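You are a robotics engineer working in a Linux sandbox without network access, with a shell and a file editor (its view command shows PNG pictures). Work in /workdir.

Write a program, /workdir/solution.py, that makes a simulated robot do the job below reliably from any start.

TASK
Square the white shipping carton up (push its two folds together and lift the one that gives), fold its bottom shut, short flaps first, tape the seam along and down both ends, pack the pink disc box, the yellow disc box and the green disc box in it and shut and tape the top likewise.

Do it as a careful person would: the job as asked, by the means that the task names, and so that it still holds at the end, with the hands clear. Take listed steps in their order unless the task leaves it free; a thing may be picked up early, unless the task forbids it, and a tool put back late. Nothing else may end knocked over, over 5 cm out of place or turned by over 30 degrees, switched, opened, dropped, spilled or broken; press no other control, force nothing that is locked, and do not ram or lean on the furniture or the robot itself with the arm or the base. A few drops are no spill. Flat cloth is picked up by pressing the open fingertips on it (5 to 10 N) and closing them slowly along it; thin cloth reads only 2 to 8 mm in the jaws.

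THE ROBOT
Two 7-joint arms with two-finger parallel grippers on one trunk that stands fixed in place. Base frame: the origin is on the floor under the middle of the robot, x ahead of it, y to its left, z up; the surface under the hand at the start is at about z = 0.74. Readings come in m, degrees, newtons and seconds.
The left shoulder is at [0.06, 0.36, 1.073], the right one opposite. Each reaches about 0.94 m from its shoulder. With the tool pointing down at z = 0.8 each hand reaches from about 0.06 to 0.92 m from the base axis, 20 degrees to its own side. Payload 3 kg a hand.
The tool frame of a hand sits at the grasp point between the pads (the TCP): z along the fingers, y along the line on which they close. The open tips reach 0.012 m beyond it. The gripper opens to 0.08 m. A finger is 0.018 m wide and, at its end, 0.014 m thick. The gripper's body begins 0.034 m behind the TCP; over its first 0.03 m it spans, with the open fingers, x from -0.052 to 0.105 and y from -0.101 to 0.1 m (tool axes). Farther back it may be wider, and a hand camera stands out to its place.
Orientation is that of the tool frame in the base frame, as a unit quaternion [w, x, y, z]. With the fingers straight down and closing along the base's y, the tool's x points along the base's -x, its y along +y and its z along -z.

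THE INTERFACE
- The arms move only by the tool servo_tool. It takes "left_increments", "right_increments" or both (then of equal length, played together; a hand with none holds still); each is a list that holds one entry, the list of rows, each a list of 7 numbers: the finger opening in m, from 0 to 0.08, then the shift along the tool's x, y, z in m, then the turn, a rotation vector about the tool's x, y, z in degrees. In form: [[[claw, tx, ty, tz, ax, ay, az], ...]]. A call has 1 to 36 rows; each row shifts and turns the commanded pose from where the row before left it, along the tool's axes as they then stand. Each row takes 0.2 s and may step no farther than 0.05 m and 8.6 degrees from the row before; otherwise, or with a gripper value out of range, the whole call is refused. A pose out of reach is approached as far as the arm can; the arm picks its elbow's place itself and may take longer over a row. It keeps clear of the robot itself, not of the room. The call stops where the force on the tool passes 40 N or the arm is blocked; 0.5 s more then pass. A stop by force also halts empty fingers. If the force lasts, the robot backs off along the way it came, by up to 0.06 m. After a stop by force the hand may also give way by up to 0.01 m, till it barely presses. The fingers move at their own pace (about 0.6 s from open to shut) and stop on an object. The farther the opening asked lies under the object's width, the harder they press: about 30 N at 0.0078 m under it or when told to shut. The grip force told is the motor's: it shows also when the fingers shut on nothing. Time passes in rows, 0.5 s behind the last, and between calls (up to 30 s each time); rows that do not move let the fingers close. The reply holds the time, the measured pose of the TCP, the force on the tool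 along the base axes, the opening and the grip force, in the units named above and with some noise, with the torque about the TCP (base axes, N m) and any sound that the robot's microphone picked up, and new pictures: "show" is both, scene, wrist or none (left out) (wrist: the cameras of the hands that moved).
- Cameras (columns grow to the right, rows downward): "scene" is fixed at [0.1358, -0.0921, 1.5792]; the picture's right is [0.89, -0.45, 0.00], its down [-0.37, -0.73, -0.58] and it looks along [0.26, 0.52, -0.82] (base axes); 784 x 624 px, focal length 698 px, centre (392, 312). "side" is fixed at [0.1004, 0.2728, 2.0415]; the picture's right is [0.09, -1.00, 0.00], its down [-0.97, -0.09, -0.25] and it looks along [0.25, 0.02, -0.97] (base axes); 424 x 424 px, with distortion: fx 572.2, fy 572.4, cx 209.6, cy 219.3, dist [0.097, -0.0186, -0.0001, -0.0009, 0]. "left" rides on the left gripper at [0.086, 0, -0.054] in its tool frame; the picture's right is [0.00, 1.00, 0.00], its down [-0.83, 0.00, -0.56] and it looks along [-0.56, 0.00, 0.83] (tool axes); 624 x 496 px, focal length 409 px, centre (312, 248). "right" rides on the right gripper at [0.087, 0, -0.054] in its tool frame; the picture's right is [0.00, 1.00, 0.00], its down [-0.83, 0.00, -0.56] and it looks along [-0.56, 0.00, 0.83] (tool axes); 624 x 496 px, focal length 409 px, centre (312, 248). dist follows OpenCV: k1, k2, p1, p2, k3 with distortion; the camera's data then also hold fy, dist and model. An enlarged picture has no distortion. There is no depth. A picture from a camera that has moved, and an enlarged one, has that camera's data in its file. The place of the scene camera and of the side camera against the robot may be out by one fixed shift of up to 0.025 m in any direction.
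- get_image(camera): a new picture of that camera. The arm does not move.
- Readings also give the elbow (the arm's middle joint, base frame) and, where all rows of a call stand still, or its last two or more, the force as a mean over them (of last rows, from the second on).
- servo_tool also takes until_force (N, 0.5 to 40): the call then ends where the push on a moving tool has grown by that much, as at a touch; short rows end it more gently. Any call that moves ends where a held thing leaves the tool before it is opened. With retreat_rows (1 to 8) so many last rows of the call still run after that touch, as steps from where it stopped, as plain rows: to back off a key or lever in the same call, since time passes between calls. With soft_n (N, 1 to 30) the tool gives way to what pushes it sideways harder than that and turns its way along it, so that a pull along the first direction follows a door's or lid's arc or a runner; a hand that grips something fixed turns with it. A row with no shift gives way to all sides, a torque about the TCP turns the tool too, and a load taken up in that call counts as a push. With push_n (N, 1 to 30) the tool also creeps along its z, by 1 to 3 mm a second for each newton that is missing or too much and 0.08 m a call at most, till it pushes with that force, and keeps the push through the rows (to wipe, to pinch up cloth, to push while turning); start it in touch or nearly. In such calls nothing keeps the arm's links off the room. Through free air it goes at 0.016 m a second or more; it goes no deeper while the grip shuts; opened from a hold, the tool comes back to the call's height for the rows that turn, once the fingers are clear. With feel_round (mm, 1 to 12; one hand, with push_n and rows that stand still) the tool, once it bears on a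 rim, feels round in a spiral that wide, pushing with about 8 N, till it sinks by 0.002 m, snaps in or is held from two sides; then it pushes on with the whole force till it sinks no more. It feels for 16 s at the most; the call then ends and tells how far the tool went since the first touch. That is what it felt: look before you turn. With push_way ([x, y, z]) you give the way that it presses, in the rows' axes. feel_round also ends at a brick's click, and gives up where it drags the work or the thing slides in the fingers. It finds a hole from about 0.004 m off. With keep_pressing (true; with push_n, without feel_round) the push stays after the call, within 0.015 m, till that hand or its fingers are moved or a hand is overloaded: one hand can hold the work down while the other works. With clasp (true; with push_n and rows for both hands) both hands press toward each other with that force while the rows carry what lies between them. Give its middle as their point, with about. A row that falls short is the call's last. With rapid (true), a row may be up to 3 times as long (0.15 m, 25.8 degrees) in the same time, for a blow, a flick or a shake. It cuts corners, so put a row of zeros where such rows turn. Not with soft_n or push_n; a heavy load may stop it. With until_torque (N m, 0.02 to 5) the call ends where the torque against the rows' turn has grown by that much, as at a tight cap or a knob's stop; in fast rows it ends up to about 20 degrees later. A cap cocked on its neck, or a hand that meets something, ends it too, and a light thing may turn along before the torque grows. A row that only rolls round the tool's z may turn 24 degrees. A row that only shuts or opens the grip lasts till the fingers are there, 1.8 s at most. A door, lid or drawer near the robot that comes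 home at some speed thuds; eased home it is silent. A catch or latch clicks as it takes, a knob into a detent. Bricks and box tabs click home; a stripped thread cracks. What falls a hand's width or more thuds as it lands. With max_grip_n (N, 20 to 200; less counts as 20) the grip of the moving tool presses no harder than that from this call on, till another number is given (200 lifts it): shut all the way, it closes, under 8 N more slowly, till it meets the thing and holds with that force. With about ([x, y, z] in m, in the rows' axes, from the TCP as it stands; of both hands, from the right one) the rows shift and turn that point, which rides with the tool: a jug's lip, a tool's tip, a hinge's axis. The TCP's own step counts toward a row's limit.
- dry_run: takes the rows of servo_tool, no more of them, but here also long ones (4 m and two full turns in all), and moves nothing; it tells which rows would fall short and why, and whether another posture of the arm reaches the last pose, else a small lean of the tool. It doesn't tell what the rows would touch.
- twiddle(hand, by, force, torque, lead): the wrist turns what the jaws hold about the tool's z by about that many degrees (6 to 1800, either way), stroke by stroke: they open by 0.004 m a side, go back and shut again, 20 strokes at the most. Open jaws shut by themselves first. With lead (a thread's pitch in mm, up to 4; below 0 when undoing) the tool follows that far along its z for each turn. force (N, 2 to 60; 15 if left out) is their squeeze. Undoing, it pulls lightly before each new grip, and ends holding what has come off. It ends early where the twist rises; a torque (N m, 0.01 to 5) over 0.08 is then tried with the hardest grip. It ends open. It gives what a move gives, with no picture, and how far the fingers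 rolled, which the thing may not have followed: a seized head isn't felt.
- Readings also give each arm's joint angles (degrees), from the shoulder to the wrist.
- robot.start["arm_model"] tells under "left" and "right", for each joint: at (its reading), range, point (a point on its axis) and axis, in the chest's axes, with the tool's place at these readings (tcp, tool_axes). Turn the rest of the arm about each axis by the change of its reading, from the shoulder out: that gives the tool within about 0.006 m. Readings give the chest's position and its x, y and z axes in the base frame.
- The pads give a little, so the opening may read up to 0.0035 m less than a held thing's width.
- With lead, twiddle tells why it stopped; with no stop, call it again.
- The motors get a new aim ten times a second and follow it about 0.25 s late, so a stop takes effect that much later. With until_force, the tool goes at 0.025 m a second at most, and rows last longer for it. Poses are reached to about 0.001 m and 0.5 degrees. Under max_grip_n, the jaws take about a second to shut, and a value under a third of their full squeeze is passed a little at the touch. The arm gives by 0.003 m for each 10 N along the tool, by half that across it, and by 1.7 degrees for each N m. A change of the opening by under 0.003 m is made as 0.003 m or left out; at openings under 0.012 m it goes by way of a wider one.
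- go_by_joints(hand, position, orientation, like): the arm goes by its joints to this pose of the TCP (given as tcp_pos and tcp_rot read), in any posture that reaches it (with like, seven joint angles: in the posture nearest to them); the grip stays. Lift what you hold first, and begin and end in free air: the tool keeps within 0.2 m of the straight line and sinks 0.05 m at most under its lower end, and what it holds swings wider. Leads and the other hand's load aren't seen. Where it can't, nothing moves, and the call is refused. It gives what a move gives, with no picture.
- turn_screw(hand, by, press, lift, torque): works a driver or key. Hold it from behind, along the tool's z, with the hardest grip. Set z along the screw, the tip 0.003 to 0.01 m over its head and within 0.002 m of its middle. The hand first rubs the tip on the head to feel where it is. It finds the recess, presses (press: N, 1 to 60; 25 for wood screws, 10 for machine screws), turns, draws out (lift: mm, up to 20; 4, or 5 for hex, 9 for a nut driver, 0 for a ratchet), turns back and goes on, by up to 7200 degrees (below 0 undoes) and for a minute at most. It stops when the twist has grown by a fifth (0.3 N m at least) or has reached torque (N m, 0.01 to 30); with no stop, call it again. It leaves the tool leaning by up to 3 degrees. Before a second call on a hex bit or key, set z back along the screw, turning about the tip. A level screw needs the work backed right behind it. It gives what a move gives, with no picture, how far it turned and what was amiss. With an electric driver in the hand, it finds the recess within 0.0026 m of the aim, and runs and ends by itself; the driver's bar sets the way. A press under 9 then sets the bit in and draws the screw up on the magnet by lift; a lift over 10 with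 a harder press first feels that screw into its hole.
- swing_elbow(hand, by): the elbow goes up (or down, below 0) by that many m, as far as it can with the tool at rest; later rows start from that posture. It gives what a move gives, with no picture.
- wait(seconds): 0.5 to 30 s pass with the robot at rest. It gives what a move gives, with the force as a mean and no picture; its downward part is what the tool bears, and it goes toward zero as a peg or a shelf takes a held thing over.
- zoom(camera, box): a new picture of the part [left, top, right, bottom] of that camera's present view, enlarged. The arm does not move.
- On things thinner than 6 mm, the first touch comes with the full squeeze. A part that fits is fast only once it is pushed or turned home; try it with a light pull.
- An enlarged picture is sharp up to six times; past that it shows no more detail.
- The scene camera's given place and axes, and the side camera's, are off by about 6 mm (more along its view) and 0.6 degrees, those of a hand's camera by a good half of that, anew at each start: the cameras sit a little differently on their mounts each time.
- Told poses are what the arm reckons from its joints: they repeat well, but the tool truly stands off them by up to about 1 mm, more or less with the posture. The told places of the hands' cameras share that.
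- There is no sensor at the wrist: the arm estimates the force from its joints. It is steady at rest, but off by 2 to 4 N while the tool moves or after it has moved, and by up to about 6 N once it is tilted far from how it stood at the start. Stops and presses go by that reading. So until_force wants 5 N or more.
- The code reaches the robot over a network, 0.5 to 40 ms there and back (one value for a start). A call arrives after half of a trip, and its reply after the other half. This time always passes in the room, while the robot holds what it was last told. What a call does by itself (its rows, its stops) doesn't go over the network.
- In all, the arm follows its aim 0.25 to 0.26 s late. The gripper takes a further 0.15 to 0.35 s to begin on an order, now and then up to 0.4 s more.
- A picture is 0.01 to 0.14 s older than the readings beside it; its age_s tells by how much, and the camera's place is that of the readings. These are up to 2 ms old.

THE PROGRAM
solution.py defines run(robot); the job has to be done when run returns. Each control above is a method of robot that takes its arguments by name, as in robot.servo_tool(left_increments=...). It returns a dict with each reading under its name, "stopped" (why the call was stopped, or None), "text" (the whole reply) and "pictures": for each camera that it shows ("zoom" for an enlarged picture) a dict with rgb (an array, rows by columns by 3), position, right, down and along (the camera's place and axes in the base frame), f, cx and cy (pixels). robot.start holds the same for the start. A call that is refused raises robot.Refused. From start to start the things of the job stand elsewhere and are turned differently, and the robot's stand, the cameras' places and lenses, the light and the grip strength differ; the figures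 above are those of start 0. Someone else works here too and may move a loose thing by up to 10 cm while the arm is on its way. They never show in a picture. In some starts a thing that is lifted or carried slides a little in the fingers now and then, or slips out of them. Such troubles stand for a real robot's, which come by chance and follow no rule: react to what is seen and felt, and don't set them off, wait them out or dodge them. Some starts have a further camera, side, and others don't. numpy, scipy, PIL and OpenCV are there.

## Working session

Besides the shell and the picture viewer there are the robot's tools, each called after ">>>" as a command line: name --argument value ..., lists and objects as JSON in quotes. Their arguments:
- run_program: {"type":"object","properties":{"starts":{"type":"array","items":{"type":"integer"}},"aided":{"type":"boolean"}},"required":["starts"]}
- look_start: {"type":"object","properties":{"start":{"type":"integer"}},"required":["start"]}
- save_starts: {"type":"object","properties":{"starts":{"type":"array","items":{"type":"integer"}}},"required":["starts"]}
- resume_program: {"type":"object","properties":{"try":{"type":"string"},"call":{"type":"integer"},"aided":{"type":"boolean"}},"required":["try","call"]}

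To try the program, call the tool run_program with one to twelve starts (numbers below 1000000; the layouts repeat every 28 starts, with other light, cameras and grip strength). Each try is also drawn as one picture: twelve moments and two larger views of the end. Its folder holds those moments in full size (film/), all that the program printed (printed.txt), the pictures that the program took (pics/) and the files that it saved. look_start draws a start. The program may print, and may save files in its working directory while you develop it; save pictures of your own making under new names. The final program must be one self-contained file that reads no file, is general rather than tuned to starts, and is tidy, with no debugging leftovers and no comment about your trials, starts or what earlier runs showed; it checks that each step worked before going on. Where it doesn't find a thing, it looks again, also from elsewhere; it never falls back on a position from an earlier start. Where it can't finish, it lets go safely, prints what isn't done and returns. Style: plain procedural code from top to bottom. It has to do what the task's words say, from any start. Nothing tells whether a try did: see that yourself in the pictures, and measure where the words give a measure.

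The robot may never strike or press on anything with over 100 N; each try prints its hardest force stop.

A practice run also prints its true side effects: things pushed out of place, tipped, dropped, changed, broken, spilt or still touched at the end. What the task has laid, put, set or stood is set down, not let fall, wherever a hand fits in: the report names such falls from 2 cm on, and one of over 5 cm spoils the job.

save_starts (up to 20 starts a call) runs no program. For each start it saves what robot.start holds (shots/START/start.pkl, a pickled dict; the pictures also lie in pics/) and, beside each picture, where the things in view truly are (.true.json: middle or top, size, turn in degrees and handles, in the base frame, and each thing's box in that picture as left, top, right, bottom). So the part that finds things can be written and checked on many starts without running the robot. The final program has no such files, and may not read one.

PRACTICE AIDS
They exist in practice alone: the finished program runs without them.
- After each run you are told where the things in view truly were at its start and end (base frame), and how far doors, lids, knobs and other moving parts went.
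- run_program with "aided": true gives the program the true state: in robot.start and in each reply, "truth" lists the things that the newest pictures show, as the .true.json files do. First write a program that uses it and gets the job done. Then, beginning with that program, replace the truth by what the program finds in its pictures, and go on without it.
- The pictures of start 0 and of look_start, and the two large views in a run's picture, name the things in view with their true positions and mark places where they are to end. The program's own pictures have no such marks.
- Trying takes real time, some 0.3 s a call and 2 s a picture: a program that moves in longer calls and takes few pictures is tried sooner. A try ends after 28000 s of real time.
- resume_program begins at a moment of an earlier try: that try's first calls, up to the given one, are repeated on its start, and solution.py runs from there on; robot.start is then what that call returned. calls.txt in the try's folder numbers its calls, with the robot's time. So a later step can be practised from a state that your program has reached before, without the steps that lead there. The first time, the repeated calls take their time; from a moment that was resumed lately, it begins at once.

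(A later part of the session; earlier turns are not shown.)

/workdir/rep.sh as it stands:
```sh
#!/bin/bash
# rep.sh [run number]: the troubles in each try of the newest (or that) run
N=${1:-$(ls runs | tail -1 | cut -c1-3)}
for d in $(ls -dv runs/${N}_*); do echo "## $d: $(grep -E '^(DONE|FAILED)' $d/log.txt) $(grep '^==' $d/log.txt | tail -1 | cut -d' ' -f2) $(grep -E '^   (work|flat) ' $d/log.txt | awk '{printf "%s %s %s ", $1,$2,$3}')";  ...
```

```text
truly, at the start (base frame, m): white shipping carton middle [0.549, 0.255, 0.741], turned -78.0 degrees; disc box middle [0.474, 0.536, 0.778], turned 153.0 degrees; white shipping carton inside top [0.505, 0.246, 0.813], turned -78.0 degrees; disc box middle [0.683, 0.506, 0.778], turned 26.0 degrees; disc box middle [0.577, 0.438, 0.778], turned 83.0 degrees; white shipping carton right bottom flap middle [0.503, 0.072, 0.744], turned to -0.0 degrees (shut 90.0, open 0.0); white shipping carton back bottom flap middle [0.494, 0.101, 0.75], turned to 0.0 degrees (shut 90.0, open 0.0); white shipping carton right wall middle [0.583, 0.089, 0.744], turned to 2.0 degrees (shut 90.0, open 0.0); red tape gun middle [0.572, -0.142, 0.769], turned -6.0 degrees; white shipping carton back wall middle [0.577, 0.118, 0.75], turned to 178.0 degrees (shut 90.0, open 0.0); white shipping carton left bottom flap middle [0.462, 0.268, 0.747], turned to 0.0 degrees (shut 90.0, open 0.0); white shipping carton right top flap middle [0.664, 0.106, 0.744], turned to -0.0 degrees (shut 90.0, open 0.0); white shipping carton left wall middle [0.542, 0.285, 0.747], turned to 2.0 degrees (shut 90.0, open 0.0); white shipping carton back top flap middle [0.661, 0.136, 0.75], turned to 0.0 degrees (shut 90.0, open 0.0); white shipping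 carton front bottom flap middle [0.465, 0.238, 0.741], turned to 0.0 degrees (shut 90.0, open 0.0); white shipping carton left top flap middle [0.623, 0.302, 0.747], turned to 0.0 degrees (shut 90.0, open 0.0)
truly, at the end (base frame, m): white shipping carton middle [0.526, 0.193, 0.791], turned 4.0 degrees; white shipping carton inside top [0.531, 0.121, 0.747], turned 4.0 degrees; disc box middle [0.582, 0.095, 0.784], turned 5.0 degrees; disc box middle [0.486, 0.142, 0.784], turned -175.0 degrees; white shipping carton front top flap middle [0.528, 0.157, 0.841], turned to 90.3 degrees (shut 90.0, open 0.0); white shipping carton left top flap middle [0.468, 0.119, 0.838], turned to 90.0 degrees (shut 90.0, open 0.0); white shipping carton back top flap middle [0.54, 0.086, 0.841], turned to 90.1 degrees (shut 90.0, open 0.0); white shipping carton right top flap middle [0.6, 0.124, 0.838], turned to 90.0 degrees (shut 90.0, open 0.0); white shipping carton back wall middle [0.542, 0.05, 0.791], turned to 92.7 degrees (shut 90.0, open 0.0); white shipping carton left wall middle [0.433, 0.114, 0.791], turned to 87.3 degrees (shut 90.0, open 0.0)
truly, parts that move: white shipping carton right bottom flap turns from 90 (shut) to 0 (open) degrees: -0 at the start, -0 to 101.3 on the way, 89.7 at the end; white shipping carton back bottom flap turns from 90 (shut) to 0 (open) degrees: 0 at the start, -1.8 to 90.4 on the way, 90 at the end; white shipping carton right wall turns from 90 (shut) to 0 (open) degrees: 2 at the start, 2 to 119.4 on the way, 87.3 at the end; white shipping carton back wall turns from 90 (shut) to 0 (open) degrees: 178 at the start, 60.6 to 178 on the way, 92.7 at the end; white shipping carton left bottom flap turns from 90 (shut)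 to 0 (open) degrees: 0 at the start, 0 to 122.6 on the way, 89.7 at the end; white shipping carton right top flap turns from 90 (shut) to 0 (open) degrees: -0 at the start, -0 to 101.8 on the way, 90 at the end; white shipping carton left wall turns from 90 (shut) to 0 (open) degrees: 2 at the start, 2 to 119.4 on the way, 87.3 at the end; white shipping carton back top flap turns from 90 (shut) to 0 (open) degrees: 0 at the start, -107.2 to 90.4 on the way, 90.1 at the end

start 102: the program ran to its end; ended at 1307 s after 558 calls; force stops 0; side effects: none; picture: runs/118_start102/film.png
truly, at the start (base frame, m): white shipping carton middle [0.476, 0.154, 0.741], turned -89.0 degrees; disc box middle [0.497, 0.436, 0.778], turned 177.0 degrees; white shipping carton inside top [0.432, 0.154, 0.813], turned -89.0 degrees; disc box middle [0.681, 0.275, 0.778], turned 54.0 degrees; disc box middle [0.627, 0.382, 0.778], turned 134.0 degrees; white shipping carton back top flap middle [0.563, 0.015, 0.75], turned to 0.0 degrees (shut 90.0, open 0.0); white shipping carton right top flap middle [0.56, -0.015, 0.744], turned to -0.0 degrees (shut 90.0, open 0.0); white shipping carton back wall middle [0.478, 0.014, 0.75], turned to 178.0 degrees (shut 90.0, open 0.0); white shipping carton right wall middle [0.478, -0.016, 0.744], turned to 2.0 degrees (shut 90.0, open 0.0); white shipping carton front top flap middle [0.562, 0.155, 0.741], turned to 0.0 degrees (shut 90.0, open 0.0); white shipping carton left top flap middle [0.558, 0.185, 0.747], turned to 0.0 degrees (shut 90.0, open 0.0); white shipping carton left wall middle [0.476, 0.184, 0.747], turned to 2.0 degrees (shut 90.0, open 0.0); white shipping carton back bottom flap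 middle [0.392, 0.013, 0.75], turned to 0.0 degrees (shut 90.0, open 0.0); white shipping carton right bottom flap middle [0.396, -0.017, 0.744], turned to -0.0 degrees (shut 90.0, open 0.0); red tape gun middle [0.637, -0.222, 0.769], turned 5.0 degrees; white shipping carton front bottom flap middle [0.391, 0.153, 0.741], turned to 0.0 degrees (shut 90.0, open 0.0)
truly, at the end (base frame, m): white shipping carton middle [0.54, 0.162, 0.791], turned 9.0 degrees; disc box middle [0.595, 0.127, 0.784], turned -171.0 degrees; white shipping carton inside top [0.551, 0.092, 0.747], turned 9.0 degrees; disc box middle [0.606, 0.073, 0.784], turned -171.0 degrees; disc box middle [0.504, 0.112, 0.784], turned 10.0 degrees; white shipping carton left top flap middle [0.486, 0.081, 0.838], turned to 89.9 degrees (shut 90.0, open 0.0); white shipping carton back top flap middle [0.558, 0.056, 0.841], turned to 90.1 degrees (shut 90.0, open 0.0); white shipping carton front top flap middle [0.546, 0.127, 0.841], turned to 90.3 degrees (shut 90.0, open 0.0); white shipping carton left wall middle [0.451, 0.075, 0.791], turned to 89.7 degrees (shut 90.0, open 0.0)
truly, parts that move: white shipping carton back top flap turns from 90 (shut) to 0 (open) degrees: 0 at the start, -109.1 to 90.3 on the way, 90.1 at the end; white shipping carton right top flap turns from 90 (shut) to 0 (open) degrees: -0 at the start, -0 to 100 on the way, 89.9 at the end; white shipping carton back wall turns from 90 (shut) to 0 (open) degrees: 178 at the start, 48.7 to 178 on the way, 90.3 at the end; white shipping carton right wall turns from 90 (shut) to 0 (open) degrees: 2 at the start, 2 to 131.3 on the way, 89.7 at the end; white shipping carton front top flap turns from 90 (shut) to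 0 (open) degrees: 0 at the start, -106.6 to 90.3 on the way, 90.3 at the end; white shipping carton left top flap turns from 90 (shut) to 0 (open) degrees: 0 at the start, 0 to 101.8 on the way, 89.9 at the end; white shipping carton left wall turns from 90 (shut) to 0 (open) degrees: 2 at the start, 2 to 131.3 on the way, 89.7 at the end; white shipping carton back bottom flap turns from 90 (shut) to 0 (open) degrees: 0 at the start, -1.7 to 90.3 on the way, 90 at the end

start 103: the program ran to its end; ended at 1135 s after 469 calls; force stops 0; side effects: none; picture: runs/118_start103/film.png
truly, at the start (base frame, m): white shipping carton middle [0.67, 0.271, 0.741], turned -88.0 degrees; disc box middle [0.423, 0.411, 0.778], turned -77.0 degrees; white shipping carton inside top [0.625, 0.27, 0.813], turned -88.0 degrees; disc box middle [0.602, 0.495, 0.778], turned -4.0 degrees; disc box middle [0.714, 0.441, 0.778], turned -45.0 degrees; white shipping carton right bottom flap middle [0.592, 0.099, 0.744], turned to -0.0 degrees (shut 90.0, open 0.0); white shipping carton back bottom flap middle [0.588, 0.129, 0.75], turned to 0.0 degrees (shut 90.0, open 0.0); red tape gun middle [0.611, -0.105, 0.769], turned 31.0 degrees; white shipping carton right wall middle [0.674, 0.101, 0.744], turned to 2.0 degrees (shut 90.0, open 0.0); white shipping carton back wall middle [0.674, 0.131, 0.75], turned to 178.0 degrees (shut 90.0, open 0.0); white shipping carton front bottom flap middle [0.584, 0.269, 0.741], turned to 0.0 degrees (shut 90.0, open 0.0); white shipping carton right top flap middle [0.756, 0.103, 0.744], turned to -0.0 degrees (shut 90.0, open 0.0); white shipping carton back top flap middle [0.759, 0.134, 0.75], turned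 to 0.0 degrees (shut 90.0, open 0.0); white shipping carton left bottom flap middle [0.587, 0.299, 0.747], turned to 0.0 degrees (shut 90.0, open 0.0)
truly, at the end (base frame, m): white shipping carton middle [0.516, 0.199, 0.791], turned 0.0 degrees; disc box middle [0.569, 0.154, 0.784], turned 0.0 degrees; white shipping carton inside top [0.517, 0.127, 0.747], turned 0.0 degrees; disc box middle [0.566, 0.1, 0.784], turned 0.0 degrees; disc box middle [0.469, 0.153, 0.784], turned 180.0 degrees; white shipping carton back top flap middle [0.517, 0.091, 0.841], turned to 90.1 degrees (shut 90.0, open 0.0); white shipping carton left top flap middle [0.451, 0.127, 0.838], turned to 90.0 degrees (shut 90.0, open 0.0); white shipping carton front top flap middle [0.516, 0.163, 0.841], turned to 90.3 degrees (shut 90.0, open 0.0); white shipping carton back wall middle [0.517, 0.056, 0.791], turned to 90.3 degrees (shut 90.0, open 0.0); white shipping carton right top flap middle [0.583, 0.127, 0.838], turned to 90.0 degrees (shut 90.0, open 0.0)
truly, parts that move: white shipping carton right bottom flap turns from 90 (shut) to 0 (open) degrees: -0 at the start, -0 to 107.6 on the way, 89.7 at the end; white shipping carton back bottom flap turns from 90 (shut) to 0 (open) degrees: 0 at the start, -1.8 to 90.4 on the way, 90 at the end; white shipping carton right wall turns from 90 (shut) to 0 (open) degrees: 2 at the start, 2 to 131.3 on the way, 89.7 at the end; white shipping carton back wall turns from 90 (shut) to 0 (open) degrees: 178 at the start, 48.7 to 178 on the way, 90.3 at the end; white shipping carton front bottom flap turns from 90 (shut) to 0 (open) degrees: 0 at the start, -1.5 to 90.3 on the way, 90 at the end; white shipping carton right top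 flap turns from 90 (shut) to 0 (open) degrees: -0 at the start, -0 to 101.8 on the way, 90 at the end; white shipping carton back top flap turns from 90 (shut) to 0 (open) degrees: 0 at the start, -106.6 to 90.4 on the way, 90.1 at the end; white shipping carton left bottom flap turns from 90 (shut) to 0 (open) degrees: 0 at the start, 0 to 108.4 on the way, 89.7 at the end

start 104: the program ran to its end; ended at 1239 s after 526 calls; force stops 0; side effects: none; picture: runs/118_start104/film.png
truly, at the start (base frame, m): white shipping carton middle [0.628, 0.222, 0.741], turned -106.0 degrees; disc box middle [0.623, 0.484, 0.778], turned 180.0 degrees; white shipping carton inside top [0.586, 0.234, 0.813], turned -106.0 degrees; disc box middle [0.6, 0.391, 0.778], turned 64.0 degrees; disc box middle [0.497, 0.466, 0.778], turned -161.0 degrees; white shipping carton right bottom flap middle [0.503, 0.081, 0.744], turned to -0.0 degrees (shut 90.0, open 0.0); white shipping carton back bottom flap middle [0.508, 0.11, 0.75], turned to 0.0 degrees (shut 90.0, open 0.0); white shipping carton right wall middle [0.582, 0.058, 0.744], turned to 2.0 degrees (shut 90.0, open 0.0); white shipping carton back wall middle [0.59, 0.087, 0.75], turned to 178.0 degrees (shut 90.0, open 0.0); red tape gun middle [0.565, -0.099, 0.769], turned 9.0 degrees; white shipping carton right top flap middle [0.661, 0.036, 0.744], turned to -0.0 degrees (shut 90.0, open 0.0); white shipping carton back top flap middle [0.672, 0.064, 0.75], turned to 0.0 degrees (shut 90.0, open 0.0); white shipping carton front bottom flap middle [0.546, 0.245, 0.741], turned to 0.0 degrees (shut 90.0, open 0.0); white shipping carton left bottom flap middle [0.558, 0.273, 0.747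], turned to 0.0 degrees (shut 90.0, open 0.0); white shipping carton left wall middle [0.637, 0.251, 0.747], turned to 2.0 degrees (shut 90.0, open 0.0); white shipping carton front top flap middle [0.711, 0.198, 0.741], turned to 0.0 degrees (shut 90.0, open 0.0)
truly, at the end (base frame, m): white shipping carton middle [0.491, 0.174, 0.791], turned 0.0 degrees; disc box middle [0.528, 0.13, 0.784], turned 1.0 degrees; white shipping carton inside top [0.491, 0.102, 0.747], turned 0.0 degrees; disc box middle [0.543, 0.075, 0.784], turned -180.0 degrees; disc box middle [0.444, 0.129, 0.784], turned -180.0 degrees; white shipping carton back top flap middle [0.492, 0.066, 0.841], turned to 90.1 degrees (shut 90.0, open 0.0); white shipping carton left top flap middle [0.426, 0.102, 0.838], turned to 90.0 degrees (shut 90.0, open 0.0); white shipping carton front top flap middle [0.491, 0.138, 0.841], turned to 90.3 degrees (shut 90.0, open 0.0); white shipping carton right top flap middle [0.558, 0.103, 0.838], turned to 90.0 degrees (shut 90.0, open 0.0); white shipping carton back wall middle [0.492, 0.031, 0.791], turned to 90.2 degrees (shut 90.0, open 0.0); white shipping carton left wall middle [0.39, 0.102, 0.791], turned to 89.8 degrees (shut 90.0, open 0.0)
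truly, parts that move: white shipping carton right bottom flap turns from 90 (shut) to 0 (open) degrees: -0 at the start, -0 to 107.8 on the way, 89.7 at the end; white shipping carton back bottom flap turns from 90 (shut) to 0 (open) degrees: 0 at the start, -1.8 to 90.4 on the way, 90 at the end; white shipping carton right wall turns from 90 (shut) to 0 (open) degrees: 2 at the start, 2 to 131.2 on the way, 89.8 at the end; white shipping carton back wall turns from 90 (shut) to 0 (open) degrees: 178 at the start, 48.8 to 178 on the way, 90.2 at the end; white shipping carton right top flap turns from 90 (shut) to 0 (open) degrees: -0 at the start, -0 to 101.8 on the way, 90 at the end; white shipping carton back top flap turns from 90 (shut) to 0 (open) degrees: 0 at the start, -108.7 to 90.4 on the way, 90.1 at the end; white shipping carton front bottom flap turns from 90 (shut) to 0 (open) degrees: 0 at the start, -1.5 to 90.4 on the way, 90 at the end; white shipping carton left bottom flap turns from 90 (shut) to 0 (open) degrees: 0 at the start, 0 to 107.3 on the way, 89.7 at the end

start 105: the program ran to its end; ended at 1033 s after 411 calls; force stops 0; side effects: none; picture: runs/118_start105/film.png
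truly, at the start (base frame, m): white shipping carton middle [0.464, 0.237, 0.741], turned -85.0 degrees; disc box middle [0.412, 0.399, 0.778], turned 88.0 degrees; white shipping carton inside top [0.419, 0.233, 0.813], turned -85.0 degrees; disc box middle [0.66, 0.368, 0.778], turned 168.0 degrees; disc box middle [0.569, 0.447, 0.778], turned -41.0 degrees; white shipping carton right wall middle [0.478, 0.068, 0.744], turned to 2.0 degrees (shut 90.0, open 0.0); white shipping carton back wall middle [0.476, 0.098, 0.75], turned to 178.0 degrees (shut 90.0, open 0.0); white shipping carton right top flap middle [0.56, 0.075, 0.744], turned to -0.0 degrees (shut 90.0, open 0.0); white shipping carton right bottom flap middle [0.396, 0.061, 0.744], turned to -0.0 degrees (shut 90.0, open 0.0); white shipping carton back top flap middle [0.561, 0.105, 0.75], turned to 0.0 degrees (shut 90.0, open 0.0); white shipping carton back bottom flap middle [0.39, 0.09, 0.75], turned to 0.0 degrees (shut 90.0, open 0.0); red tape gun middle [0.56, -0.163, 0.769], turned 9.0 degrees; white shipping carton front top flap middle [0.549, 0.244, 0.741], turned to 0.0 degrees (shut 90.0, open 0.0); white shipping carton front bottom flap middle [0.378, 0.23, 0.741], turned to 0.0 degrees (shut 90.0, open 0.0); white shipping carton left wall middle [0.461, 0.267, 0.747], turned to 2.0 degrees (shut 90.0, open 0.0); white shipping carton left bottom flap middle [0.379, 0.26, 0.747], turned to 0.0 degrees (shut 90.0, open 0.0)
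truly, at the end (base frame, m): white shipping carton middle [0.525, 0.165, 0.791], turned 1.0 degrees; disc box middle [0.572, 0.122, 0.784], turned 180.0 degrees; white shipping carton inside top [0.526, 0.094, 0.747], turned 1.0 degrees; disc box middle [0.575, 0.067, 0.784], turned -180.0 degrees; disc box middle [0.478, 0.122, 0.784], turned 2.0 degrees; white shipping carton back top flap middle [0.526, 0.058, 0.841], turned to 90.1 degrees (shut 90.0, open 0.0); white shipping carton left top flap middle [0.46, 0.093, 0.838], turned to 90.0 degrees (shut 90.0, open 0.0); white shipping carton front top flap middle [0.525, 0.13, 0.841], turned to 90.3 degrees (shut 90.0, open 0.0); white shipping carton back wall middle [0.527, 0.022, 0.791], turned to 90.2 degrees (shut 90.0, open 0.0); white shipping carton right top flap middle [0.592, 0.095, 0.838], turned to 90.0 degrees (shut 90.0, open 0.0); white shipping carton left wall middle [0.424, 0.093, 0.791], turned to 89.8 degrees (shut 90.0, open 0.0)
truly, parts that move: white shipping carton right wall turns from 90 (shut) to 0 (open) degrees: 2 at the start, 2 to 131.3 on the way, 89.8 at the end; white shipping carton back wall turns from 90 (shut) to 0 (open) degrees: 178 at the start, 48.7 to 178 on the way, 90.2 at the end; white shipping carton right top flap turns from 90 (shut) to 0 (open) degrees: -0 at the start, -0 to 101.8 on the way, 90 at the end; white shipping carton right bottom flap turns from 90 (shut) to 0 (open) degrees: -0 at the start, -0 to 107.5 on the way, 89.7 at the end; white shipping carton back top flap turns from 90 (shut) to 0 (open) degrees: 0 at the start, -108.1 to 90.3 on the way, 90.1 at the end; white shipping carton back bottom flap turns from 90 (shut) to 0 (open)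 degrees: 0 at the start, -1.5 to 90.3 on the way, 90 at the end; white shipping carton front top flap turns from 90 (shut) to 0 (open) degrees: 0 at the start, -107.3 to 90.3 on the way, 90.3 at the end; white shipping carton front bottom flap turns from 90 (shut) to 0 (open) degrees: 0 at the start, -1.5 to 90.3 on the way, 90 at the end

start 106: the program ran to its end; ended at 1018 s after 416 calls; force stops 0; side effects: none; picture: runs/118_start106/film.png
truly, at the start (base frame, m): white shipping carton middle [0.57, 0.19, 0.741], turned -90.0 degrees; disc box middle [0.439, 0.422, 0.778], turned 115.0 degrees; white shipping carton inside top [0.525, 0.19, 0.813], turned -90.0 degrees; disc box middle [0.542, 0.429, 0.778], turned 42.0 degrees; disc box middle [0.754, 0.37, 0.778], turned 150.0 degrees; white shipping carton back top flap middle [0.655, 0.05, 0.75], turned to 0.0 degrees (shut 90.0, open 0.0); white shipping carton back wall middle [0.57, 0.05, 0.75], turned to 178.0 degrees (shut 90.0, open 0.0); white shipping carton right top flap middle [0.652, 0.02, 0.744], turned to -0.0 degrees (shut 90.0, open 0.0); white shipping carton right wall middle [0.57, 0.02, 0.744], turned to 2.0 degrees (shut 90.0, open 0.0); white shipping carton back bottom flap middle [0.485, 0.05, 0.75], turned to 0.0 degrees (shut 90.0, open 0.0); white shipping carton right bottom flap middle [0.488, 0.02, 0.744], turned to -0.0 degrees (shut 90.0, open 0.0); white shipping carton front top flap middle [0.655, 0.19, 0.741], turned to 0.0 degrees (shut 90.0, open 0.0); red tape gun middle [0.589, -0.186, 0.769], turned 10.0 degrees; white shipping carton left top flap middle [0.652, 0.22, 0.747], turned to 0.0 degrees (shut 90.0, open 0.0); white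 shipping carton left wall middle [0.57, 0.22, 0.747], turned to 2.0 degrees (shut 90.0, open 0.0); white shipping carton front bottom flap middle [0.485, 0.19, 0.741], turned to 0.0 degrees (shut 90.0, open 0.0)
truly, at the end (base frame, m): white shipping carton middle [0.571, 0.147, 0.791], turned -1.0 degrees; disc box middle [0.619, 0.102, 0.784], turned 0.0 degrees; white shipping carton inside top [0.57, 0.076, 0.747], turned -1.0 degrees; disc box middle [0.618, 0.045, 0.784], turned -1.0 degrees; disc box middle [0.526, 0.102, 0.784], turned 0.0 degrees; white shipping carton left top flap middle [0.504, 0.077, 0.838], turned to 90.0 degrees (shut 90.0, open 0.0); white shipping carton back top flap middle [0.57, 0.04, 0.841], turned to 90.1 degrees (shut 90.0, open 0.0); white shipping carton front top flap middle [0.57, 0.112, 0.841], turned to 90.3 degrees (shut 90.0, open 0.0)
truly, parts that move: white shipping carton back top flap turns from 90 (shut) to 0 (open) degrees: 0 at the start, -106.4 to 90.4 on the way, 90.1 at the end; white shipping carton back wall turns from 90 (shut) to 0 (open) degrees: 178 at the start, 48.8 to 178 on the way, 90.2 at the end; white shipping carton right top flap turns from 90 (shut) to 0 (open) degrees: -0 at the start, -0 to 97.3 on the way, 90 at the end; white shipping carton right wall turns from 90 (shut) to 0 (open) degrees: 2 at the start, 2 to 131.2 on the way, 89.8 at the end; white shipping carton back bottom flap turns from 90 (shut) to 0 (open) degrees: 0 at the start, -1.7 to 90.3 on the way, 90 at the end; white shipping carton right bottom flap turns from 90 (shut) to 0 (open) degrees: -0 at the start, -0 to 105.8 on the way, 89.7 at the end; white shipping carton front top flap turns from 90 (shut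) to 0 (open) degrees: 0 at the start, -107.8 to 90.3 on the way, 90.3 at the end; white shipping carton left top flap turns from 90 (shut) to 0 (open) degrees: 0 at the start, 0 to 101.9 on the way, 90 at the end

start 107: the program ran to its end; ended at 1118 s after 458 calls; force stops 0; side effects: none; picture: runs/118_start107/film.png
truly, at the start (base frame, m): white shipping carton middle [0.546, 0.17, 0.741], turned -86.0 degrees; disc box middle [0.558, 0.343, 0.778], turned 23.0 degrees; white shipping carton inside top [0.501, 0.167, 0.813], turned -86.0 degrees; disc box middle [0.67, 0.312, 0.778], turned -9.0 degrees; disc box middle [0.651, 0.428, 0.778], turned 120.0 degrees; white shipping carton back top flap middle [0.64, 0.036, 0.75], turned to 0.0 degrees (shut 90.0, open 0.0); white shipping carton right top flap middle [0.638, 0.006, 0.744], turned to -0.0 degrees (shut 90.0, open 0.0); white shipping carton back wall middle [0.555, 0.031, 0.75], turned to 178.0 degrees (shut 90.0, open 0.0); white shipping carton right wall middle [0.557, 0.0, 0.744], turned to 2.0 degrees (shut 90.0, open 0.0); white shipping carton front top flap middle [0.631, 0.176, 0.741], turned to 0.0 degrees (shut 90.0, open 0.0); white shipping carton left top flap middle [0.626, 0.205, 0.747], turned to 0.0 degrees (shut 90.0, open 0.0); white shipping carton back bottom flap middle [0.469, 0.025, 0.75], turned to 0.0 degrees (shut 90.0, open 0.0); white shipping carton right bottom flap middle [0.475, -0.005, 0.744], turned to -0.0 degrees (shut 90.0, open 0.0); white shipping carton left wall middle [0.544, 0.2, 0.747], turned to 2.0 degrees (shut 90.0, open 0.0); white shipping carton front bottom flap middle [0.46, 0.165, 0.741], turned to 0.0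 degrees (shut 90.0, open 0.0); white shipping carton left bottom flap middle [0.462, 0.195, 0.747], turned to 0.0 degrees (shut 90.0, open 0.0)
truly, at the end (base frame, m): white shipping carton middle [0.556, 0.178, 0.791], turned 0.0 degrees; disc box middle [0.6, 0.131, 0.784], turned 179.0 degrees; white shipping carton inside top [0.556, 0.106, 0.747], turned 0.0 degrees; disc box middle [0.6, 0.079, 0.784], turned -1.0 degrees; disc box middle [0.509, 0.132, 0.784], turned 180.0 degrees; white shipping carton back top flap middle [0.556, 0.07, 0.841], turned to 90.1 degrees (shut 90.0, open 0.0); white shipping carton left top flap middle [0.49, 0.106, 0.838], turned to 90.0 degrees (shut 90.0, open 0.0); white shipping carton front top flap middle [0.556, 0.142, 0.841], turned to 90.3 degrees (shut 90.0, open 0.0); white shipping carton back wall middle [0.556, 0.035, 0.791], turned to 90.1 degrees (shut 90.0, open 0.0); white shipping carton right top flap middle [0.622, 0.106, 0.838], turned to 90.0 degrees (shut 90.0, open 0.0); white shipping carton left wall middle [0.455, 0.106, 0.791], turned to 89.9 degrees (shut 90.0, open 0.0)
truly, parts that move: white shipping carton back top flap turns from 90 (shut) to 0 (open) degrees: 0 at the start, -106.9 to 90.3 on the way, 90.1 at the end; white shipping carton right top flap turns from 90 (shut) to 0 (open) degrees: -0 at the start, -0 to 100.7 on the way, 90 at the end; white shipping carton back wall turns from 90 (shut) to 0 (open) degrees: 178 at the start, 48.6 to 178 on the way, 90.1 at the end; white shipping carton right wall turns from 90 (shut) to 0 (open) degrees: 2 at the start, 2 to 131.4 on the way, 89.9 at the end; white shipping carton front top flap turns from 90 (shut) to 0 (open) degrees: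 0 at the start, -106.2 to 90.3 on the way, 90.3 at the end; white shipping carton left top flap turns from 90 (shut) to 0 (open) degrees: 0 at the start, 0 to 101.8 on the way, 90 at the end; white shipping carton back bottom flap turns from 90 (shut) to 0 (open) degrees: 0 at the start, -1.7 to 90.4 on the way, 90 at the end; white shipping carton right bottom flap turns from 90 (shut) to 0 (open) degrees: -0 at the start, -0 to 108.3 on the way, 89.7 at the end

start 108: the program ran to its end; ended at 1027 s after 416 calls; force stops 0; side effects: none; picture: runs/118_start108/film.png
truly, at the start (base frame, m): white shipping carton middle [0.652, 0.175, 0.741], turned -100.0 degrees; disc box middle [0.513, 0.357, 0.778], turned 130.0 degrees; white shipping carton inside top [0.608, 0.183, 0.813], turned -100.0 degrees; disc box middle [0.726, 0.368, 0.778], turned 114.0 degrees; disc box middle [0.638, 0.392, 0.778], turned -73.0 degrees; white shipping carton back wall middle [0.629, 0.038, 0.75], turned to 178.0 degrees (shut 90.0, open 0.0); white shipping carton back bottom flap middle [0.545, 0.052, 0.75], turned to 0.0 degrees (shut 90.0, open 0.0); white shipping carton right wall middle [0.624, 0.008, 0.744], turned to 2.0 degrees (shut 90.0, open 0.0); white shipping carton right bottom flap middle [0.543, 0.022, 0.744], turned to -0.0 degrees (shut 90.0, open 0.0); white shipping carton back top flap middle [0.713, 0.023, 0.75], turned to 0.0 degrees (shut 90.0, open 0.0); white shipping carton right top flap middle [0.705, -0.006, 0.744], turned to -0.0 degrees (shut 90.0, open 0.0); white shipping carton front bottom flap middle [0.568, 0.19, 0.741], turned to 0.0 degrees (shut 90.0, open 0.0); white shipping carton left wall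 middle [0.658, 0.205, 0.747], turned to 2.0 degrees (shut 90.0, open 0.0); white shipping carton left bottom flap middle [0.577, 0.219, 0.747], turned to 0.0 degrees (shut 90.0, open 0.0); red tape gun middle [0.674, -0.158, 0.769], turned 16.0 degrees; white shipping carton front top flap middle [0.737, 0.161, 0.741], turned to 0.0 degrees (shut 90.0, open 0.0)
truly, at the end (base frame, m): white shipping carton middle [0.547, 0.161, 0.791], turned 1.0 degrees; white shipping carton inside top [0.548, 0.09, 0.747], turned 1.0 degrees; disc box middle [0.594, 0.06, 0.784], turned -178.0 degrees; disc box middle [0.504, 0.114, 0.784], turned -178.0 degrees; white shipping carton back top flap middle [0.549, 0.053, 0.841], turned to 90.1 degrees (shut 90.0, open 0.0); white shipping carton left top flap middle [0.482, 0.088, 0.838], turned to 90.0 degrees (shut 90.0, open 0.0); white shipping carton front top flap middle [0.547, 0.126, 0.841], turned to 90.3 degrees (shut 90.0, open 0.0); white shipping carton back wall middle [0.549, 0.018, 0.791], turned to 90.2 degrees (shut 90.0, open 0.0); white shipping carton right top flap middle [0.614, 0.091, 0.838], turned to 90.0 degrees (shut 90.0, open 0.0); white shipping carton left wall middle [0.446, 0.088, 0.791], turned to 89.8 degrees (shut 90.0, open 0.0)
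truly, parts that move: white shipping carton back wall turns from 90 (shut) to 0 (open) degrees: 178 at the start, 48.4 to 178 on the way, 90.2 at the end; white shipping carton back bottom flap turns from 90 (shut) to 0 (open) degrees: 0 at the start, -1.8 to 90.3 on the way, 90 at the end; white shipping carton right wall turns from 90 (shut) to 0 (open) degrees: 2 at the start, 2 to 131.6 on the way, 89.8 at the end; white shipping carton right bottom flap turns from 90 (shut) to 0 (open) degrees: -0 at the start, -0 to 108 on the way, 89.7 at the end; white shipping carton back top flap turns from 90 (shut) to 0 (open) degrees: 0 at the start, -108 to 90.3 on the way, 90.1 at the end; white shipping carton right top flap turns from 90 (shut) to 0 (open) degrees: -0 at the start, -0 to 101.8 on the way, 90 at the end; white shipping carton front bottom flap turns from 90 (shut) to 0 (open) degrees: 0 at the start, -1.5 to 90.3 on the way, 90 at the end; white shipping carton left wall turns from 90 (shut) to 0 (open) degrees: 2 at the start, 2 to 131.6 on the way, 89.8 at the end

start 110: the program ran to its end; ended at 1047 s after 431 calls; force stops 0; side effects: none; picture: runs/118_start110/film.png
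truly, at the start (base frame, m): white shipping carton middle [0.605, 0.222, 0.741], turned -86.0 degrees; disc box middle [0.444, 0.431, 0.778], turned -98.0 degrees; white shipping carton inside top [0.56, 0.219, 0.813], turned -86.0 degrees; disc box middle [0.57, 0.458, 0.778], turned 123.0 degrees; disc box middle [0.72, 0.446, 0.778], turned -85.0 degrees; white shipping carton back bottom flap middle [0.529, 0.076, 0.75], turned to 0.0 degrees (shut 90.0, open 0.0); white shipping carton right bottom flap middle [0.535, 0.046, 0.744], turned to -0.0 degrees (shut 90.0, open 0.0); white shipping carton back wall middle [0.614, 0.082, 0.75], turned to 178.0 degrees (shut 90.0, open 0.0); white shipping carton right wall middle [0.617, 0.052, 0.744], turned to 2.0 degrees (shut 90.0, open 0.0); red tape gun middle [0.572, -0.144, 0.769], turned -10.0 degrees; white shipping carton back top flap middle [0.7, 0.088, 0.75], turned to 0.0 degrees (shut 90.0, open 0.0); white shipping carton right top flap middle [0.698, 0.058, 0.744], turned to -0.0 degrees (shut 90.0, open 0.0); white shipping carton front bottom flap middle [0.519, 0.216, 0.741], turned to 0.0 degrees (shut 90.0, open 0.0); white shipping carton left bottom flap middle [0.521, 0.246, 0.747], turned to 0.0 degrees (shut 90.0, open 0.0); white shipping carton left wall middle [0.602, 0.252, 0.747], turned to 2.0 degrees (shut 90.0, open 0.0); white shipping carton front top flap middle [0.69, 0.228, 0.741], turned to 0.0 degrees (shut 90.0, open 0.0)
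truly, at the end (base frame, m): white shipping carton middle [0.5, 0.157, 0.791], turned -1.0 degrees; disc box middle [0.545, 0.115, 0.784], turned 0.0 degrees; white shipping carton inside top [0.5, 0.085, 0.747], turned -1.0 degrees; disc box middle [0.545, 0.059, 0.784], turned -180.0 degrees; disc box middle [0.453, 0.112, 0.784], turned 180.0 degrees; white shipping carton back top flap middle [0.5, 0.049, 0.841], turned to 90.1 degrees (shut 90.0, open 0.0); white shipping carton left top flap middle [0.434, 0.086, 0.838], turned to 90.0 degrees (shut 90.0, open 0.0); white shipping carton front top flap middle [0.5, 0.121, 0.841], turned to 90.3 degrees (shut 90.0, open 0.0); white shipping carton right top flap middle [0.566, 0.085, 0.838], turned to 90.0 degrees (shut 90.0, open 0.0); white shipping carton back wall middle [0.499, 0.014, 0.791], turned to 90.2 degrees (shut 90.0, open 0.0); white shipping carton left wall middle [0.398, 0.086, 0.791], turned to 89.8 degrees (shut 90.0, open 0.0)
truly, parts that move: white shipping carton back bottom flap turns from 90 (shut) to 0 (open) degrees: 0 at the start, -1.8 to 90.3 on the way, 90 at the end; white shipping carton right bottom flap turns from 90 (shut) to 0 (open) degrees: -0 at the start, -0 to 107.6 on the way, 89.7 at the end; white shipping carton back wall turns from 90 (shut) to 0 (open) degrees: 178 at the start, 48.2 to 178 on the way, 90.2 at the end; white shipping carton right wall turns from 90 (shut) to 0 (open) degrees: 2 at the start, 2 to 131.8 on the way, 89.8 at the end; white shipping carton back top flap turns from 90 (shut) to 0 (open) degrees: 0 at the start, -106.1 to 90.4 on the way, 90.1 at the end; white shipping carton right top flap turns from 90 (shut) to 0 (open) degrees: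 -0 at the start, -0 to 101.9 on the way, 90 at the end; white shipping carton front bottom flap turns from 90 (shut) to 0 (open) degrees: 0 at the start, -1.5 to 90.3 on the way, 90 at the end; white shipping carton left bottom flap turns from 90 (shut) to 0 (open) degrees: 0 at the start, 0 to 107.7 on the way, 89.7 at the end
```

```bash
cd /workdir && ./rep.sh 118 170 8
```

```text
## runs/118_start92: DONE t=1270 17 work 628,-268,-12 8.0+1.7 flat 575,-330,-25 1.4+2.2 
   shift yellow 875,-200,94 855,-360,79 askew -15
   shift green 913,-93,127 833,-173,127 askew -90
   shift pink 758,-83,159 758,-63,203 askew 44
   shift green 834,-177,126 814,-277,141 askew 15
## runs/118_start94: DONE t=1104 17 work 587,101,0 0.7+0.3 flat 524,134,5 2.2+1.7 
   shift yellow 520,247,124 480,407,184 askew 0
   shift pink 528,449,157 628,349,82 askew -90
## runs/118_start95: DONE t=1087 17 work 541,119,0 0.2+0.2 flat 664,224,0 3.0+1.0 
   shift green 679,365,43 819,485,103 askew 0
   shift yellow 471,312,47 471,332,77 askew 30
## runs/118_start101: FAILED put the tape gun back. 17 work 539,114,6 0.2+0.3 flat 611,183,20 2.5+1.0 
   shift green 579,437,83 579,477,53 askew 0
   shift pink 477,535,152 477,515,108 askew -44
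   shift yellow 686,505,26 686,505,56 askew 30
SNAG pack the green box: a move was stopped: stopped (left hand): the held thing left the tool
[snag] t=830.7 | L p=575,349,1096 e=0,0,0 F=0,0,2 g=0.0 q=4,-7,-3,122,0,64,-22 | R p=372,-188,1281 e=-1,-1,-1 F=0,0,1 q=19,-40,4,127,10,85,-39
SNAG It has not worked to pack the green box.
   shift green 584,345,-22 584,345,-52 askew -30
     !! t=1186.9 stopped in row 22 (right hand): the held thing left the tool
## runs/118_start102: DONE t=1307 17 work 526,100,0 0.1+0.2 flat 478,84,0 -0.7+1.2 
     !! t=310.5 stopped in row 9 (right hand): the held thing left the tool
SNAG tape the bottom: a move was stopped: stopped in row 9 (right hand): the held thing left the tool
[snag] t=310.5 | L p=458,88,925 e=2,-1,6 F=-2,1,8 q=-26,4,60,140,-6,38,46 | R p=608,-179,933 e=0,0,0 F=2,1,1 g=0.0 q=-9,30,20,100,21,77,15
SNAG It has not worked to tape the bottom.
   shift pink 499,436,-3 499,416,-3 askew 0
SNAG tape the top: the roller does not meet the carton.
[snag] t=1095.7 | L p=565,149,856 e=3,2,3 F=5,0,6 q=4,21,12,129,66,37,-131 | R p=274,89,909 e=-3,2,2 F=-5,1,-6 g=22.0 q=3,26,40,148,115,73,-72
SNAG It has not worked to tape the top.
## runs/118_start103: DONE t=1135 17 work 520,131,0 0.1+0.3 flat 535,137,-35 2.1+2.0 
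     !! t=217.0 right hand : row 3 (row 3: the arm is stretched; short by 0.039 m and 0.0 degrees)
   shift yellow 602,495,-4 602,455,-4 askew 89
## runs/118_start104: DONE t=1239 17 work 502,113,0 0.2+0.5 flat 490,167,20 5.2+1.3 
SNAG It has not worked to tape the bottom.
     !! t=881.4 heard: thud
     !! t=881.4 stopped in row 19 (left hand): the held thing left the tool
SNAG pack the green box: a move was stopped: stopped in row 19 (left hand): the held thing left the tool
[snag] t=881.4 | L p=508,471,1084 e=0,0,0 F=-2,0,1 g=0.0 q=-3,-16,-10,134,-3,62,-173 | R p=304,-169,1282 e=-1,-1,0 F=0,2,-2 q=10,-51,14,132,17,90,-34
SNAG It has not worked to pack the green box.
## runs/118_start105: DONE t=1033 17 work 523,102,0 0.1+0.2 flat 394,60,0 1.5+1.5 
     ?? t=87.8 wall gap 14 q=66,-20,-43,163,55,25,65 p=396,158,932
SNAG elbow 66,-20,-43,163,55,25,65
## runs/118_start106: DONE t=1018 17 work 539,82,0 0.3+0.1 flat 521,118,0 0.3+1.2 
## runs/118_start107: DONE t=1118 17 work 552,117,0 0.3+0.1 flat 539,43,0 0.5+0.9 
   shift pink 559,342,23 559,362,53 askew 30
   shift yellow 671,311,171 691,311,186 askew 15
## runs/118_start108: DONE t=1027 17 work 551,99,0 0.3+0.1 flat 509,57,-5 0.5+1.0 
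## runs/118_start110: DONE t=1047 17 work 521,96,0 0.1+0.2 flat 595,153,-15 1.7+1.0 
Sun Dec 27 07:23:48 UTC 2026
```

```bash
cd /workdir && sed -n '/^== 16/,$p' runs/118_start101/log.txt | cut -c1-230 | head -60; echo ------; sed -n '/^== 16/,$p' runs/118_start102/log.txt | cut -c1-330; echo -----; sed -n '/^== 6/,/^== 7/p' runs/118_start104/log.txt | cut -c1-420
```

```text
== 16 tape the top t=1054 call=448 g=66 cpu=162
  see tapegun 576,-142,352 q0.89 
   reach right rank 1.6 s 46,-3,-30,116,4,78,22 -> 45,22,-23,125,20,47,15 
   reach left rank 1.9 J 10,-13,22,129,5,64,37 -> 15,19,1,132,75,37,-132 
  again stancart 538,101,7,-3,88,83,45,47 q0.87 err 3,-2,0
  again tapegun 577,-143,352 q0.93 err 0,0,-1
   gun: tcp in gun axes [-33.1 -17.5  31.5] tilt 0 yaw off 0.2 grip 32.0 told [-28.  -18.5  52. ]
     !! t=1177.7 heard: snap
    119,40:0 119,40:0 118,40:1 116,40:1 114,40:2 113,40:3 111,40:4R 111,25:4R 111,8:4R 94,16:-4 94,14:1R 78,12:2R 55,12:2R 30,12:2R 0,12:2R 30,11:4g21R 60,11:4RR 94,11:2RR 121,2:0 119,8:1 119,8:1 118,8:0 116,8:0 114,8:-3 113,8:-4R
     !! t=1186.9 stopped in row 22 (right hand): the held thing left the tool; the commanded pose is now the measured one
SNAG Trouble while trying to tape the top: a move was stopped: stopped in row 22 (right hand): the held thing left the tool; the commanded pose is now the measured one.
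   <snag> ftf=90 rtf=90 btf=90 ltf=90 rw=87 fbf=90 rbf=90 bbf=90 lbf=90 | C 526,190,791 yaw 4 tilt 90
[snag] t=1186.9 | L p=558,159,912 e=-1,0,-1 F=1,2,3 q=16,11,0,134,68,40,-123 | R p=597,-49,1029 e=0,0,0 F=0,1,-3 g=0.0 q=16,29,-8,108,89,98,28
  see stancart 533,121,4,-3,87,81,68,65 q0.51 err -1,-1,0
     truth  ftf=90 ltf=90 btf=90 rtf=90 lw=87 | C 526,193,791 yaw 4 tilt 90
     tape [1.0, 1.0]
     tape [0.93, 1.0]
     tape [0.87]
== 17 put the tape gun back t=1213 call=519 g=72 cpu=168
  see tapegun 516,5,188 q0.79 err 2,-1,-1
   shift gun 516,5,188 577,-143,158
  again tapegun 515,7,188 q0.66 err 1,1,-1
  see tapegun 522,-14,198 q0.80 err 1,-1,0
   shift gun 522,-14,198 577,-143,168
  again tapegun 523,-13,197 q0.65 err 2,0,-1
  see tapegun 575,-120,189 q0.82 err 1,0,0
   shift gun 575,-120,189 577,-143,159
  again tapegun 576,-120,188 q0.83 err 2,0,-1
     !! t=1275.7 stopped in row 4 (right hand): the force on the tool passed its limit at 40 N (the readings are from after the stop); the commande
SNAG Trouble while trying to put the tape gun back: a move was stopped: stopped in row 4 (right hand): the force on the tool passed its limit at 40 N (the readings are from after the stop); the commanded pose is now the measured o
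   <snag> btf=90 bbf=90 ltf=90 rtf=90 lbf=90 lw=87 rbf=90 | C 526,193,791 yaw 4 tilt 90
[snag] t=1275.7 | L p=314,373,1281 e=0,0,-1 F=0,0,0 q=-14,-56,1,134,11,96,-61 | R p=542,-126,810 e=0,0,0 F=1,0,1 q=23,24,3,130,-2,26,18
  see tapegun 576,-120,189 q0.85 err 2,0,0
   shift gun 576,-120,189 577,-143,159
  again tapegun 576,-120,188 q0.83 err 2,0,-1
  see tapegun 575,-121,188 q0.84 err 1,-1,-1
   shift gun 575,-121,188 577,-143,158
  again tapegun 576,-120,188 q0.84 err 2,0,-1
     !! t=1316.4 stopped in row 4 (right hand): the force on the tool passed its limit at 40 N (the readings are from after the stop); the commande
SNAG Trouble while trying to put the tape gun back: a move was stopped: stopped in row 4 (right hand): the force on the tool passed its limit at 40 N (the readings are from after the stop); the commanded pose is now the measured o
   <snag> btf=90 bbf=90 ltf=90 rtf=90 lbf=90 lw=87 rbf=90 | C 526,193,791 yaw 4 tilt 90
[snag] t=1316.4 | L p=314,373,1283 e=0,0,1 F=0,0,2 q=-14,-56,1,134,11,97,-60 | R p=541,-125,810 e=0,0,0 F=1,2,0 q=30,24,-4,130,4,26,15
  see tapegun 575,-120,188 q0.83 err 1,0,-1
   shift gun 575,-120,188 577,-143,158
  again tapegun 576,-120,188 q0.83 err 2,0,-1
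  see tapegun 574,-121,188 q0.85 err 2,-1,-1
   shift gun 574,-121,188 577,-143,158
  again tapegun 575,-120,188 q0.83 err 3,0,-1
  see tapegun 574,-121,188 q0.85 err 2,-1,-1
   shift gun 574,-121,188 577,-143,158
  again tapegun 574,-120,188 q0.83 err 2,0,-1
  see tapegun 574,-121,188 q0.84 err 1,-1,0
   shift gun 574,-121,188 577,-143,158
  again tapegun 575,-120,188 q0.84 err 2,0,0
  see tapegun 574,-121,188 q0.85 err 2,-1,0
   shift gun 574,-121,188 577,-143,158
  again tapegun 575,-120,188 q0.83 err 3,0,0
  see tapegun 573,-121,188 q0.85 err 2,-1,0
   shift gun 573,-121,188 577,-143,158
  again tapegun 575,-120,188 q0.83 err 4,0,0
------
== 16 tape the top t=963 call=397 g=54 cpu=103
  see tapegun 645,-220,2 q0.83 
   reach right rank 2.1 J 4,8,8,102,1,81,10 -> 2,26,10,116,-3,50,12 
   reach left rank 2.0 J 3,-15,29,129,8,64,29 -> 1,21,16,130,65,36,-130 
  again stancart 533,90,1,-1,86,78,43,46 q0.74 err 2,-4,0
  again tapegun 645,-220,3 q0.93 err 0,1,0
   gun: tcp in gun axes [-33.3 -17.5  32.6] tilt 0 yaw off 0.5 grip 44.0 told [-28.  -18.5  52. ]
SNAG Trouble while trying to tape the top: the roller does not meet the carton.
    119,40:2 119,40:2 118,40:3 116,40:3 114,40:2 113,40:4 111,40:6 110,40:8R 110,25:4 108,25:7R 108,8:7R 94,16:-8 94,14:-6 94,12:-4 94,10:1R 78,10:3R 55,10:1R 30,10:0R 0,10:1R 30,10:0R 60,10:2RR 94,10:2RR 121,2:3 119,8:1 119,8:1 118,8:1 116,8:0 114,8:-2 113,8:-3 111,8:-4 110,8:-4 108,8:-5 107,8:-4 105,8:-5 104,8:-5 102,8:-4 101,
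   <snag> ftf=90 rtf=90 btf=90 ltf=90 rw=90 fbf=90 rbf=90 bbf=90 | C 540,162,791 yaw 9 tilt 90
[snag] t=1095.7 | L p=565,149,856 e=3,2,3 F=5,0,6 q=4,21,12,129,66,37,-131 | R p=274,89,909 e=-3,2,2 F=-5,1,-6 g=22.0 q=3,26,40,148,115,73,-72
     !! t=1103.4 heard: snap
[down] t=1125.4 | R p=617,-238,773 e=0,0,0 F=2,0,-1 g=22.0
  see stancart 551,90,9,0,90,90,87,71 q0.54 
     truth  ltf=90 btf=90 ftf=90 lw=90 | C 539,162,791 yaw 9 tilt 90
     tape [1.0, 1.0]
     tape [0.0, 0.0]
     tape [0.0]
SNAG It has not worked to tape the top.
  see tapegun 650,-219,2 q0.78 
   reach right rank 1.8 s -20,11,34,101,-4,82,13 -> -16,30,29,114,-15,52,20 
   reach left rank 2.0 J -13,-12,44,125,9,64,35 -> -11,23,30,130,66,27,-126 
  again stancart 552,90,10,0,90,90,88,88 q0.54 err 2,-2,1
  again tapegun 649,-218,2 q0.93 err 0,1,-1
   gun: tcp in gun axes [-33.3 -18.1  32.1] tilt 0 yaw off -0.3 grip 43.4 told [-28.  -18.5  52. ]
     !! t=1264.2 heard: snap
    119,40:3 119,40:3 118,40:3 116,40:3 114,40:7 113,40:7 111,40:8 110,40:8R 110,25:6R 110,8:9R 94,16:-5 94,14:-2R 78,12:1 55,12:0R 30,12:2R 0,12:-1R 30,11:2R 60,11:3RR 94,11:1RR 121,2:3 119,8:3 119,8:3 118,8:3 116,8:3 114,8:-1R 114,25:1R 114,40:-1 113,40:-3R 114,40:3 114,40:4 114,40:1S
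[down] t=1285.1 | R p=620,-237,772 e=0,0,0 F=1,0,-3 g=22.0
  see stancart 553,91,9,0,90,90,86,70 q0.53 
     truth  ltf=90 btf=90 ftf=90 lw=90 | C 540,162,791 yaw 9 tilt 90
     tape [1.0, 1.0]
     tape [0.8, 1.0]
     tape [1.0]
== 17 put the tape gun back t=1301 call=555 g=65 cpu=115
DONE t=1307
-----
== 6 tape the bottom t=309 call=103 g=12 cpu=72
  see tapegun 564,-99,9 q0.80 
   reach right rank 2.1 J 4,-3,14,116,3,78,9 -> 5,23,21,124,-6,47,21 
   reach left rank 2.0 J 13,-20,20,135,8,64,34 -> 47,6,-33,140,70,43,-126 
  again stanslee 499,112,5,0,86,82,52,53 q0.81 err -2,-3,0
  again tapegun 564,-98,9 q0.93 err -1,1,0
   gun: tcp in gun axes [-32.4 -17.7  34.7] tilt 1 yaw off -0.3 grip 23.1 told [-28.  -18.5  52. ]
     !! t=450.6 heard: snap
    119,40:0g21 119,40:0g21 118,40:0g21 116,40:1g21 114,40:2g21 113,40:3g21 111,40:5g21 110,40:3g21 108,40:4g24 107,40:3g25 105,40:4g25 104,40:3g25 102,40:5g29 101,40:4g31 99,40:-3g31 98,40:-5g34 98,25:-6g34 98,8:-6g34 94,16:-6 94,14:1 94,12:5 78,11:6 55,12:3 30,12:3 0,12:-1 30,12:4g21RR 60,12:3R 94,12:0g21RR 121,2:0 119,8:-1 119,8:-1 118,8:-2 116,8:-2 114,8:-4 113,8:-6g21R 113,25:-5g21R 113,40:-5g21R 114,40:0g24 114
[down] t=471.8 | R p=537,-120,774 e=-1,1,0 F=4,-1,-4 g=21.8
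  see stanslee 501,113,7,0,90,90,89,87 q0.57 err -1,0,1
     truth  fbf=90 rbf=90 bbf=90 rw=90 lbf=90 | C 495,185,860 yaw -174 tilt 90
     tape [0.5, 0.5]
SNAG It has not worked to tape the bottom.
  see tapegun 568,-98,8 q0.78 
   reach right rank 1.7 s 1,-2,17,116,3,78,9 -> 2,24,24,123,-8,47,23 
   reach left rank 1.6 s 8,-20,25,135,9,64,34 -> 40,5,-25,140,70,42,-125 
  again stanslee 500,112,6,0,89,90,89,87 q0.71 err -2,-2,0
  again tapegun 568,-98,8 q0.91 err -1,0,0
   gun: tcp in gun axes [-33.2 -17.   32.3] tilt 0 yaw off -0.1 grip 23.3 told [-28.  -18.5  52. ]
     !! t=611.5 heard: snap
    119,40:-1 119,40:-1 118,40:-3 116,40:0 114,40:2g21 113,40:2g21 111,40:4g21R 111,25:2g21R 111,8:1g21R 94,16:-4g21 94,14:4g21R 78,12:4R 55,13:5R 30,13:3R 0,13:0R 30,12:5g21RR 60,12:3g21R 94,12:1g21RR 121,2:-2 119,8:-2 119,8:-3 118,8:-4 116,8:-2 114,8:-4 113,8:-6R 113,25:-6R 113,40:-5g21R 114,40:-2g24 114,40:-2g24 114,40:-2g24 114,40:-1g24 114,40:-2g24S
[down] t=632.1 | R p=544,-120,772 e=0,0,0 F=0,0,-4 g=22.1
  see stanslee 502,113,7,1,90,90,86,72 q0.53 err -2,-1,1
     truth  fbf=90 rbf=90 bbf=90 rw=90 lbf=90 | C 496,185,860 yaw -174 tilt 90
     tape [1.0, 1.0]
     tape [0.67, 1.0]
     tape [0.87]
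== 7 put the tape gun back t=649 call=261 g=21 cpu=85
```

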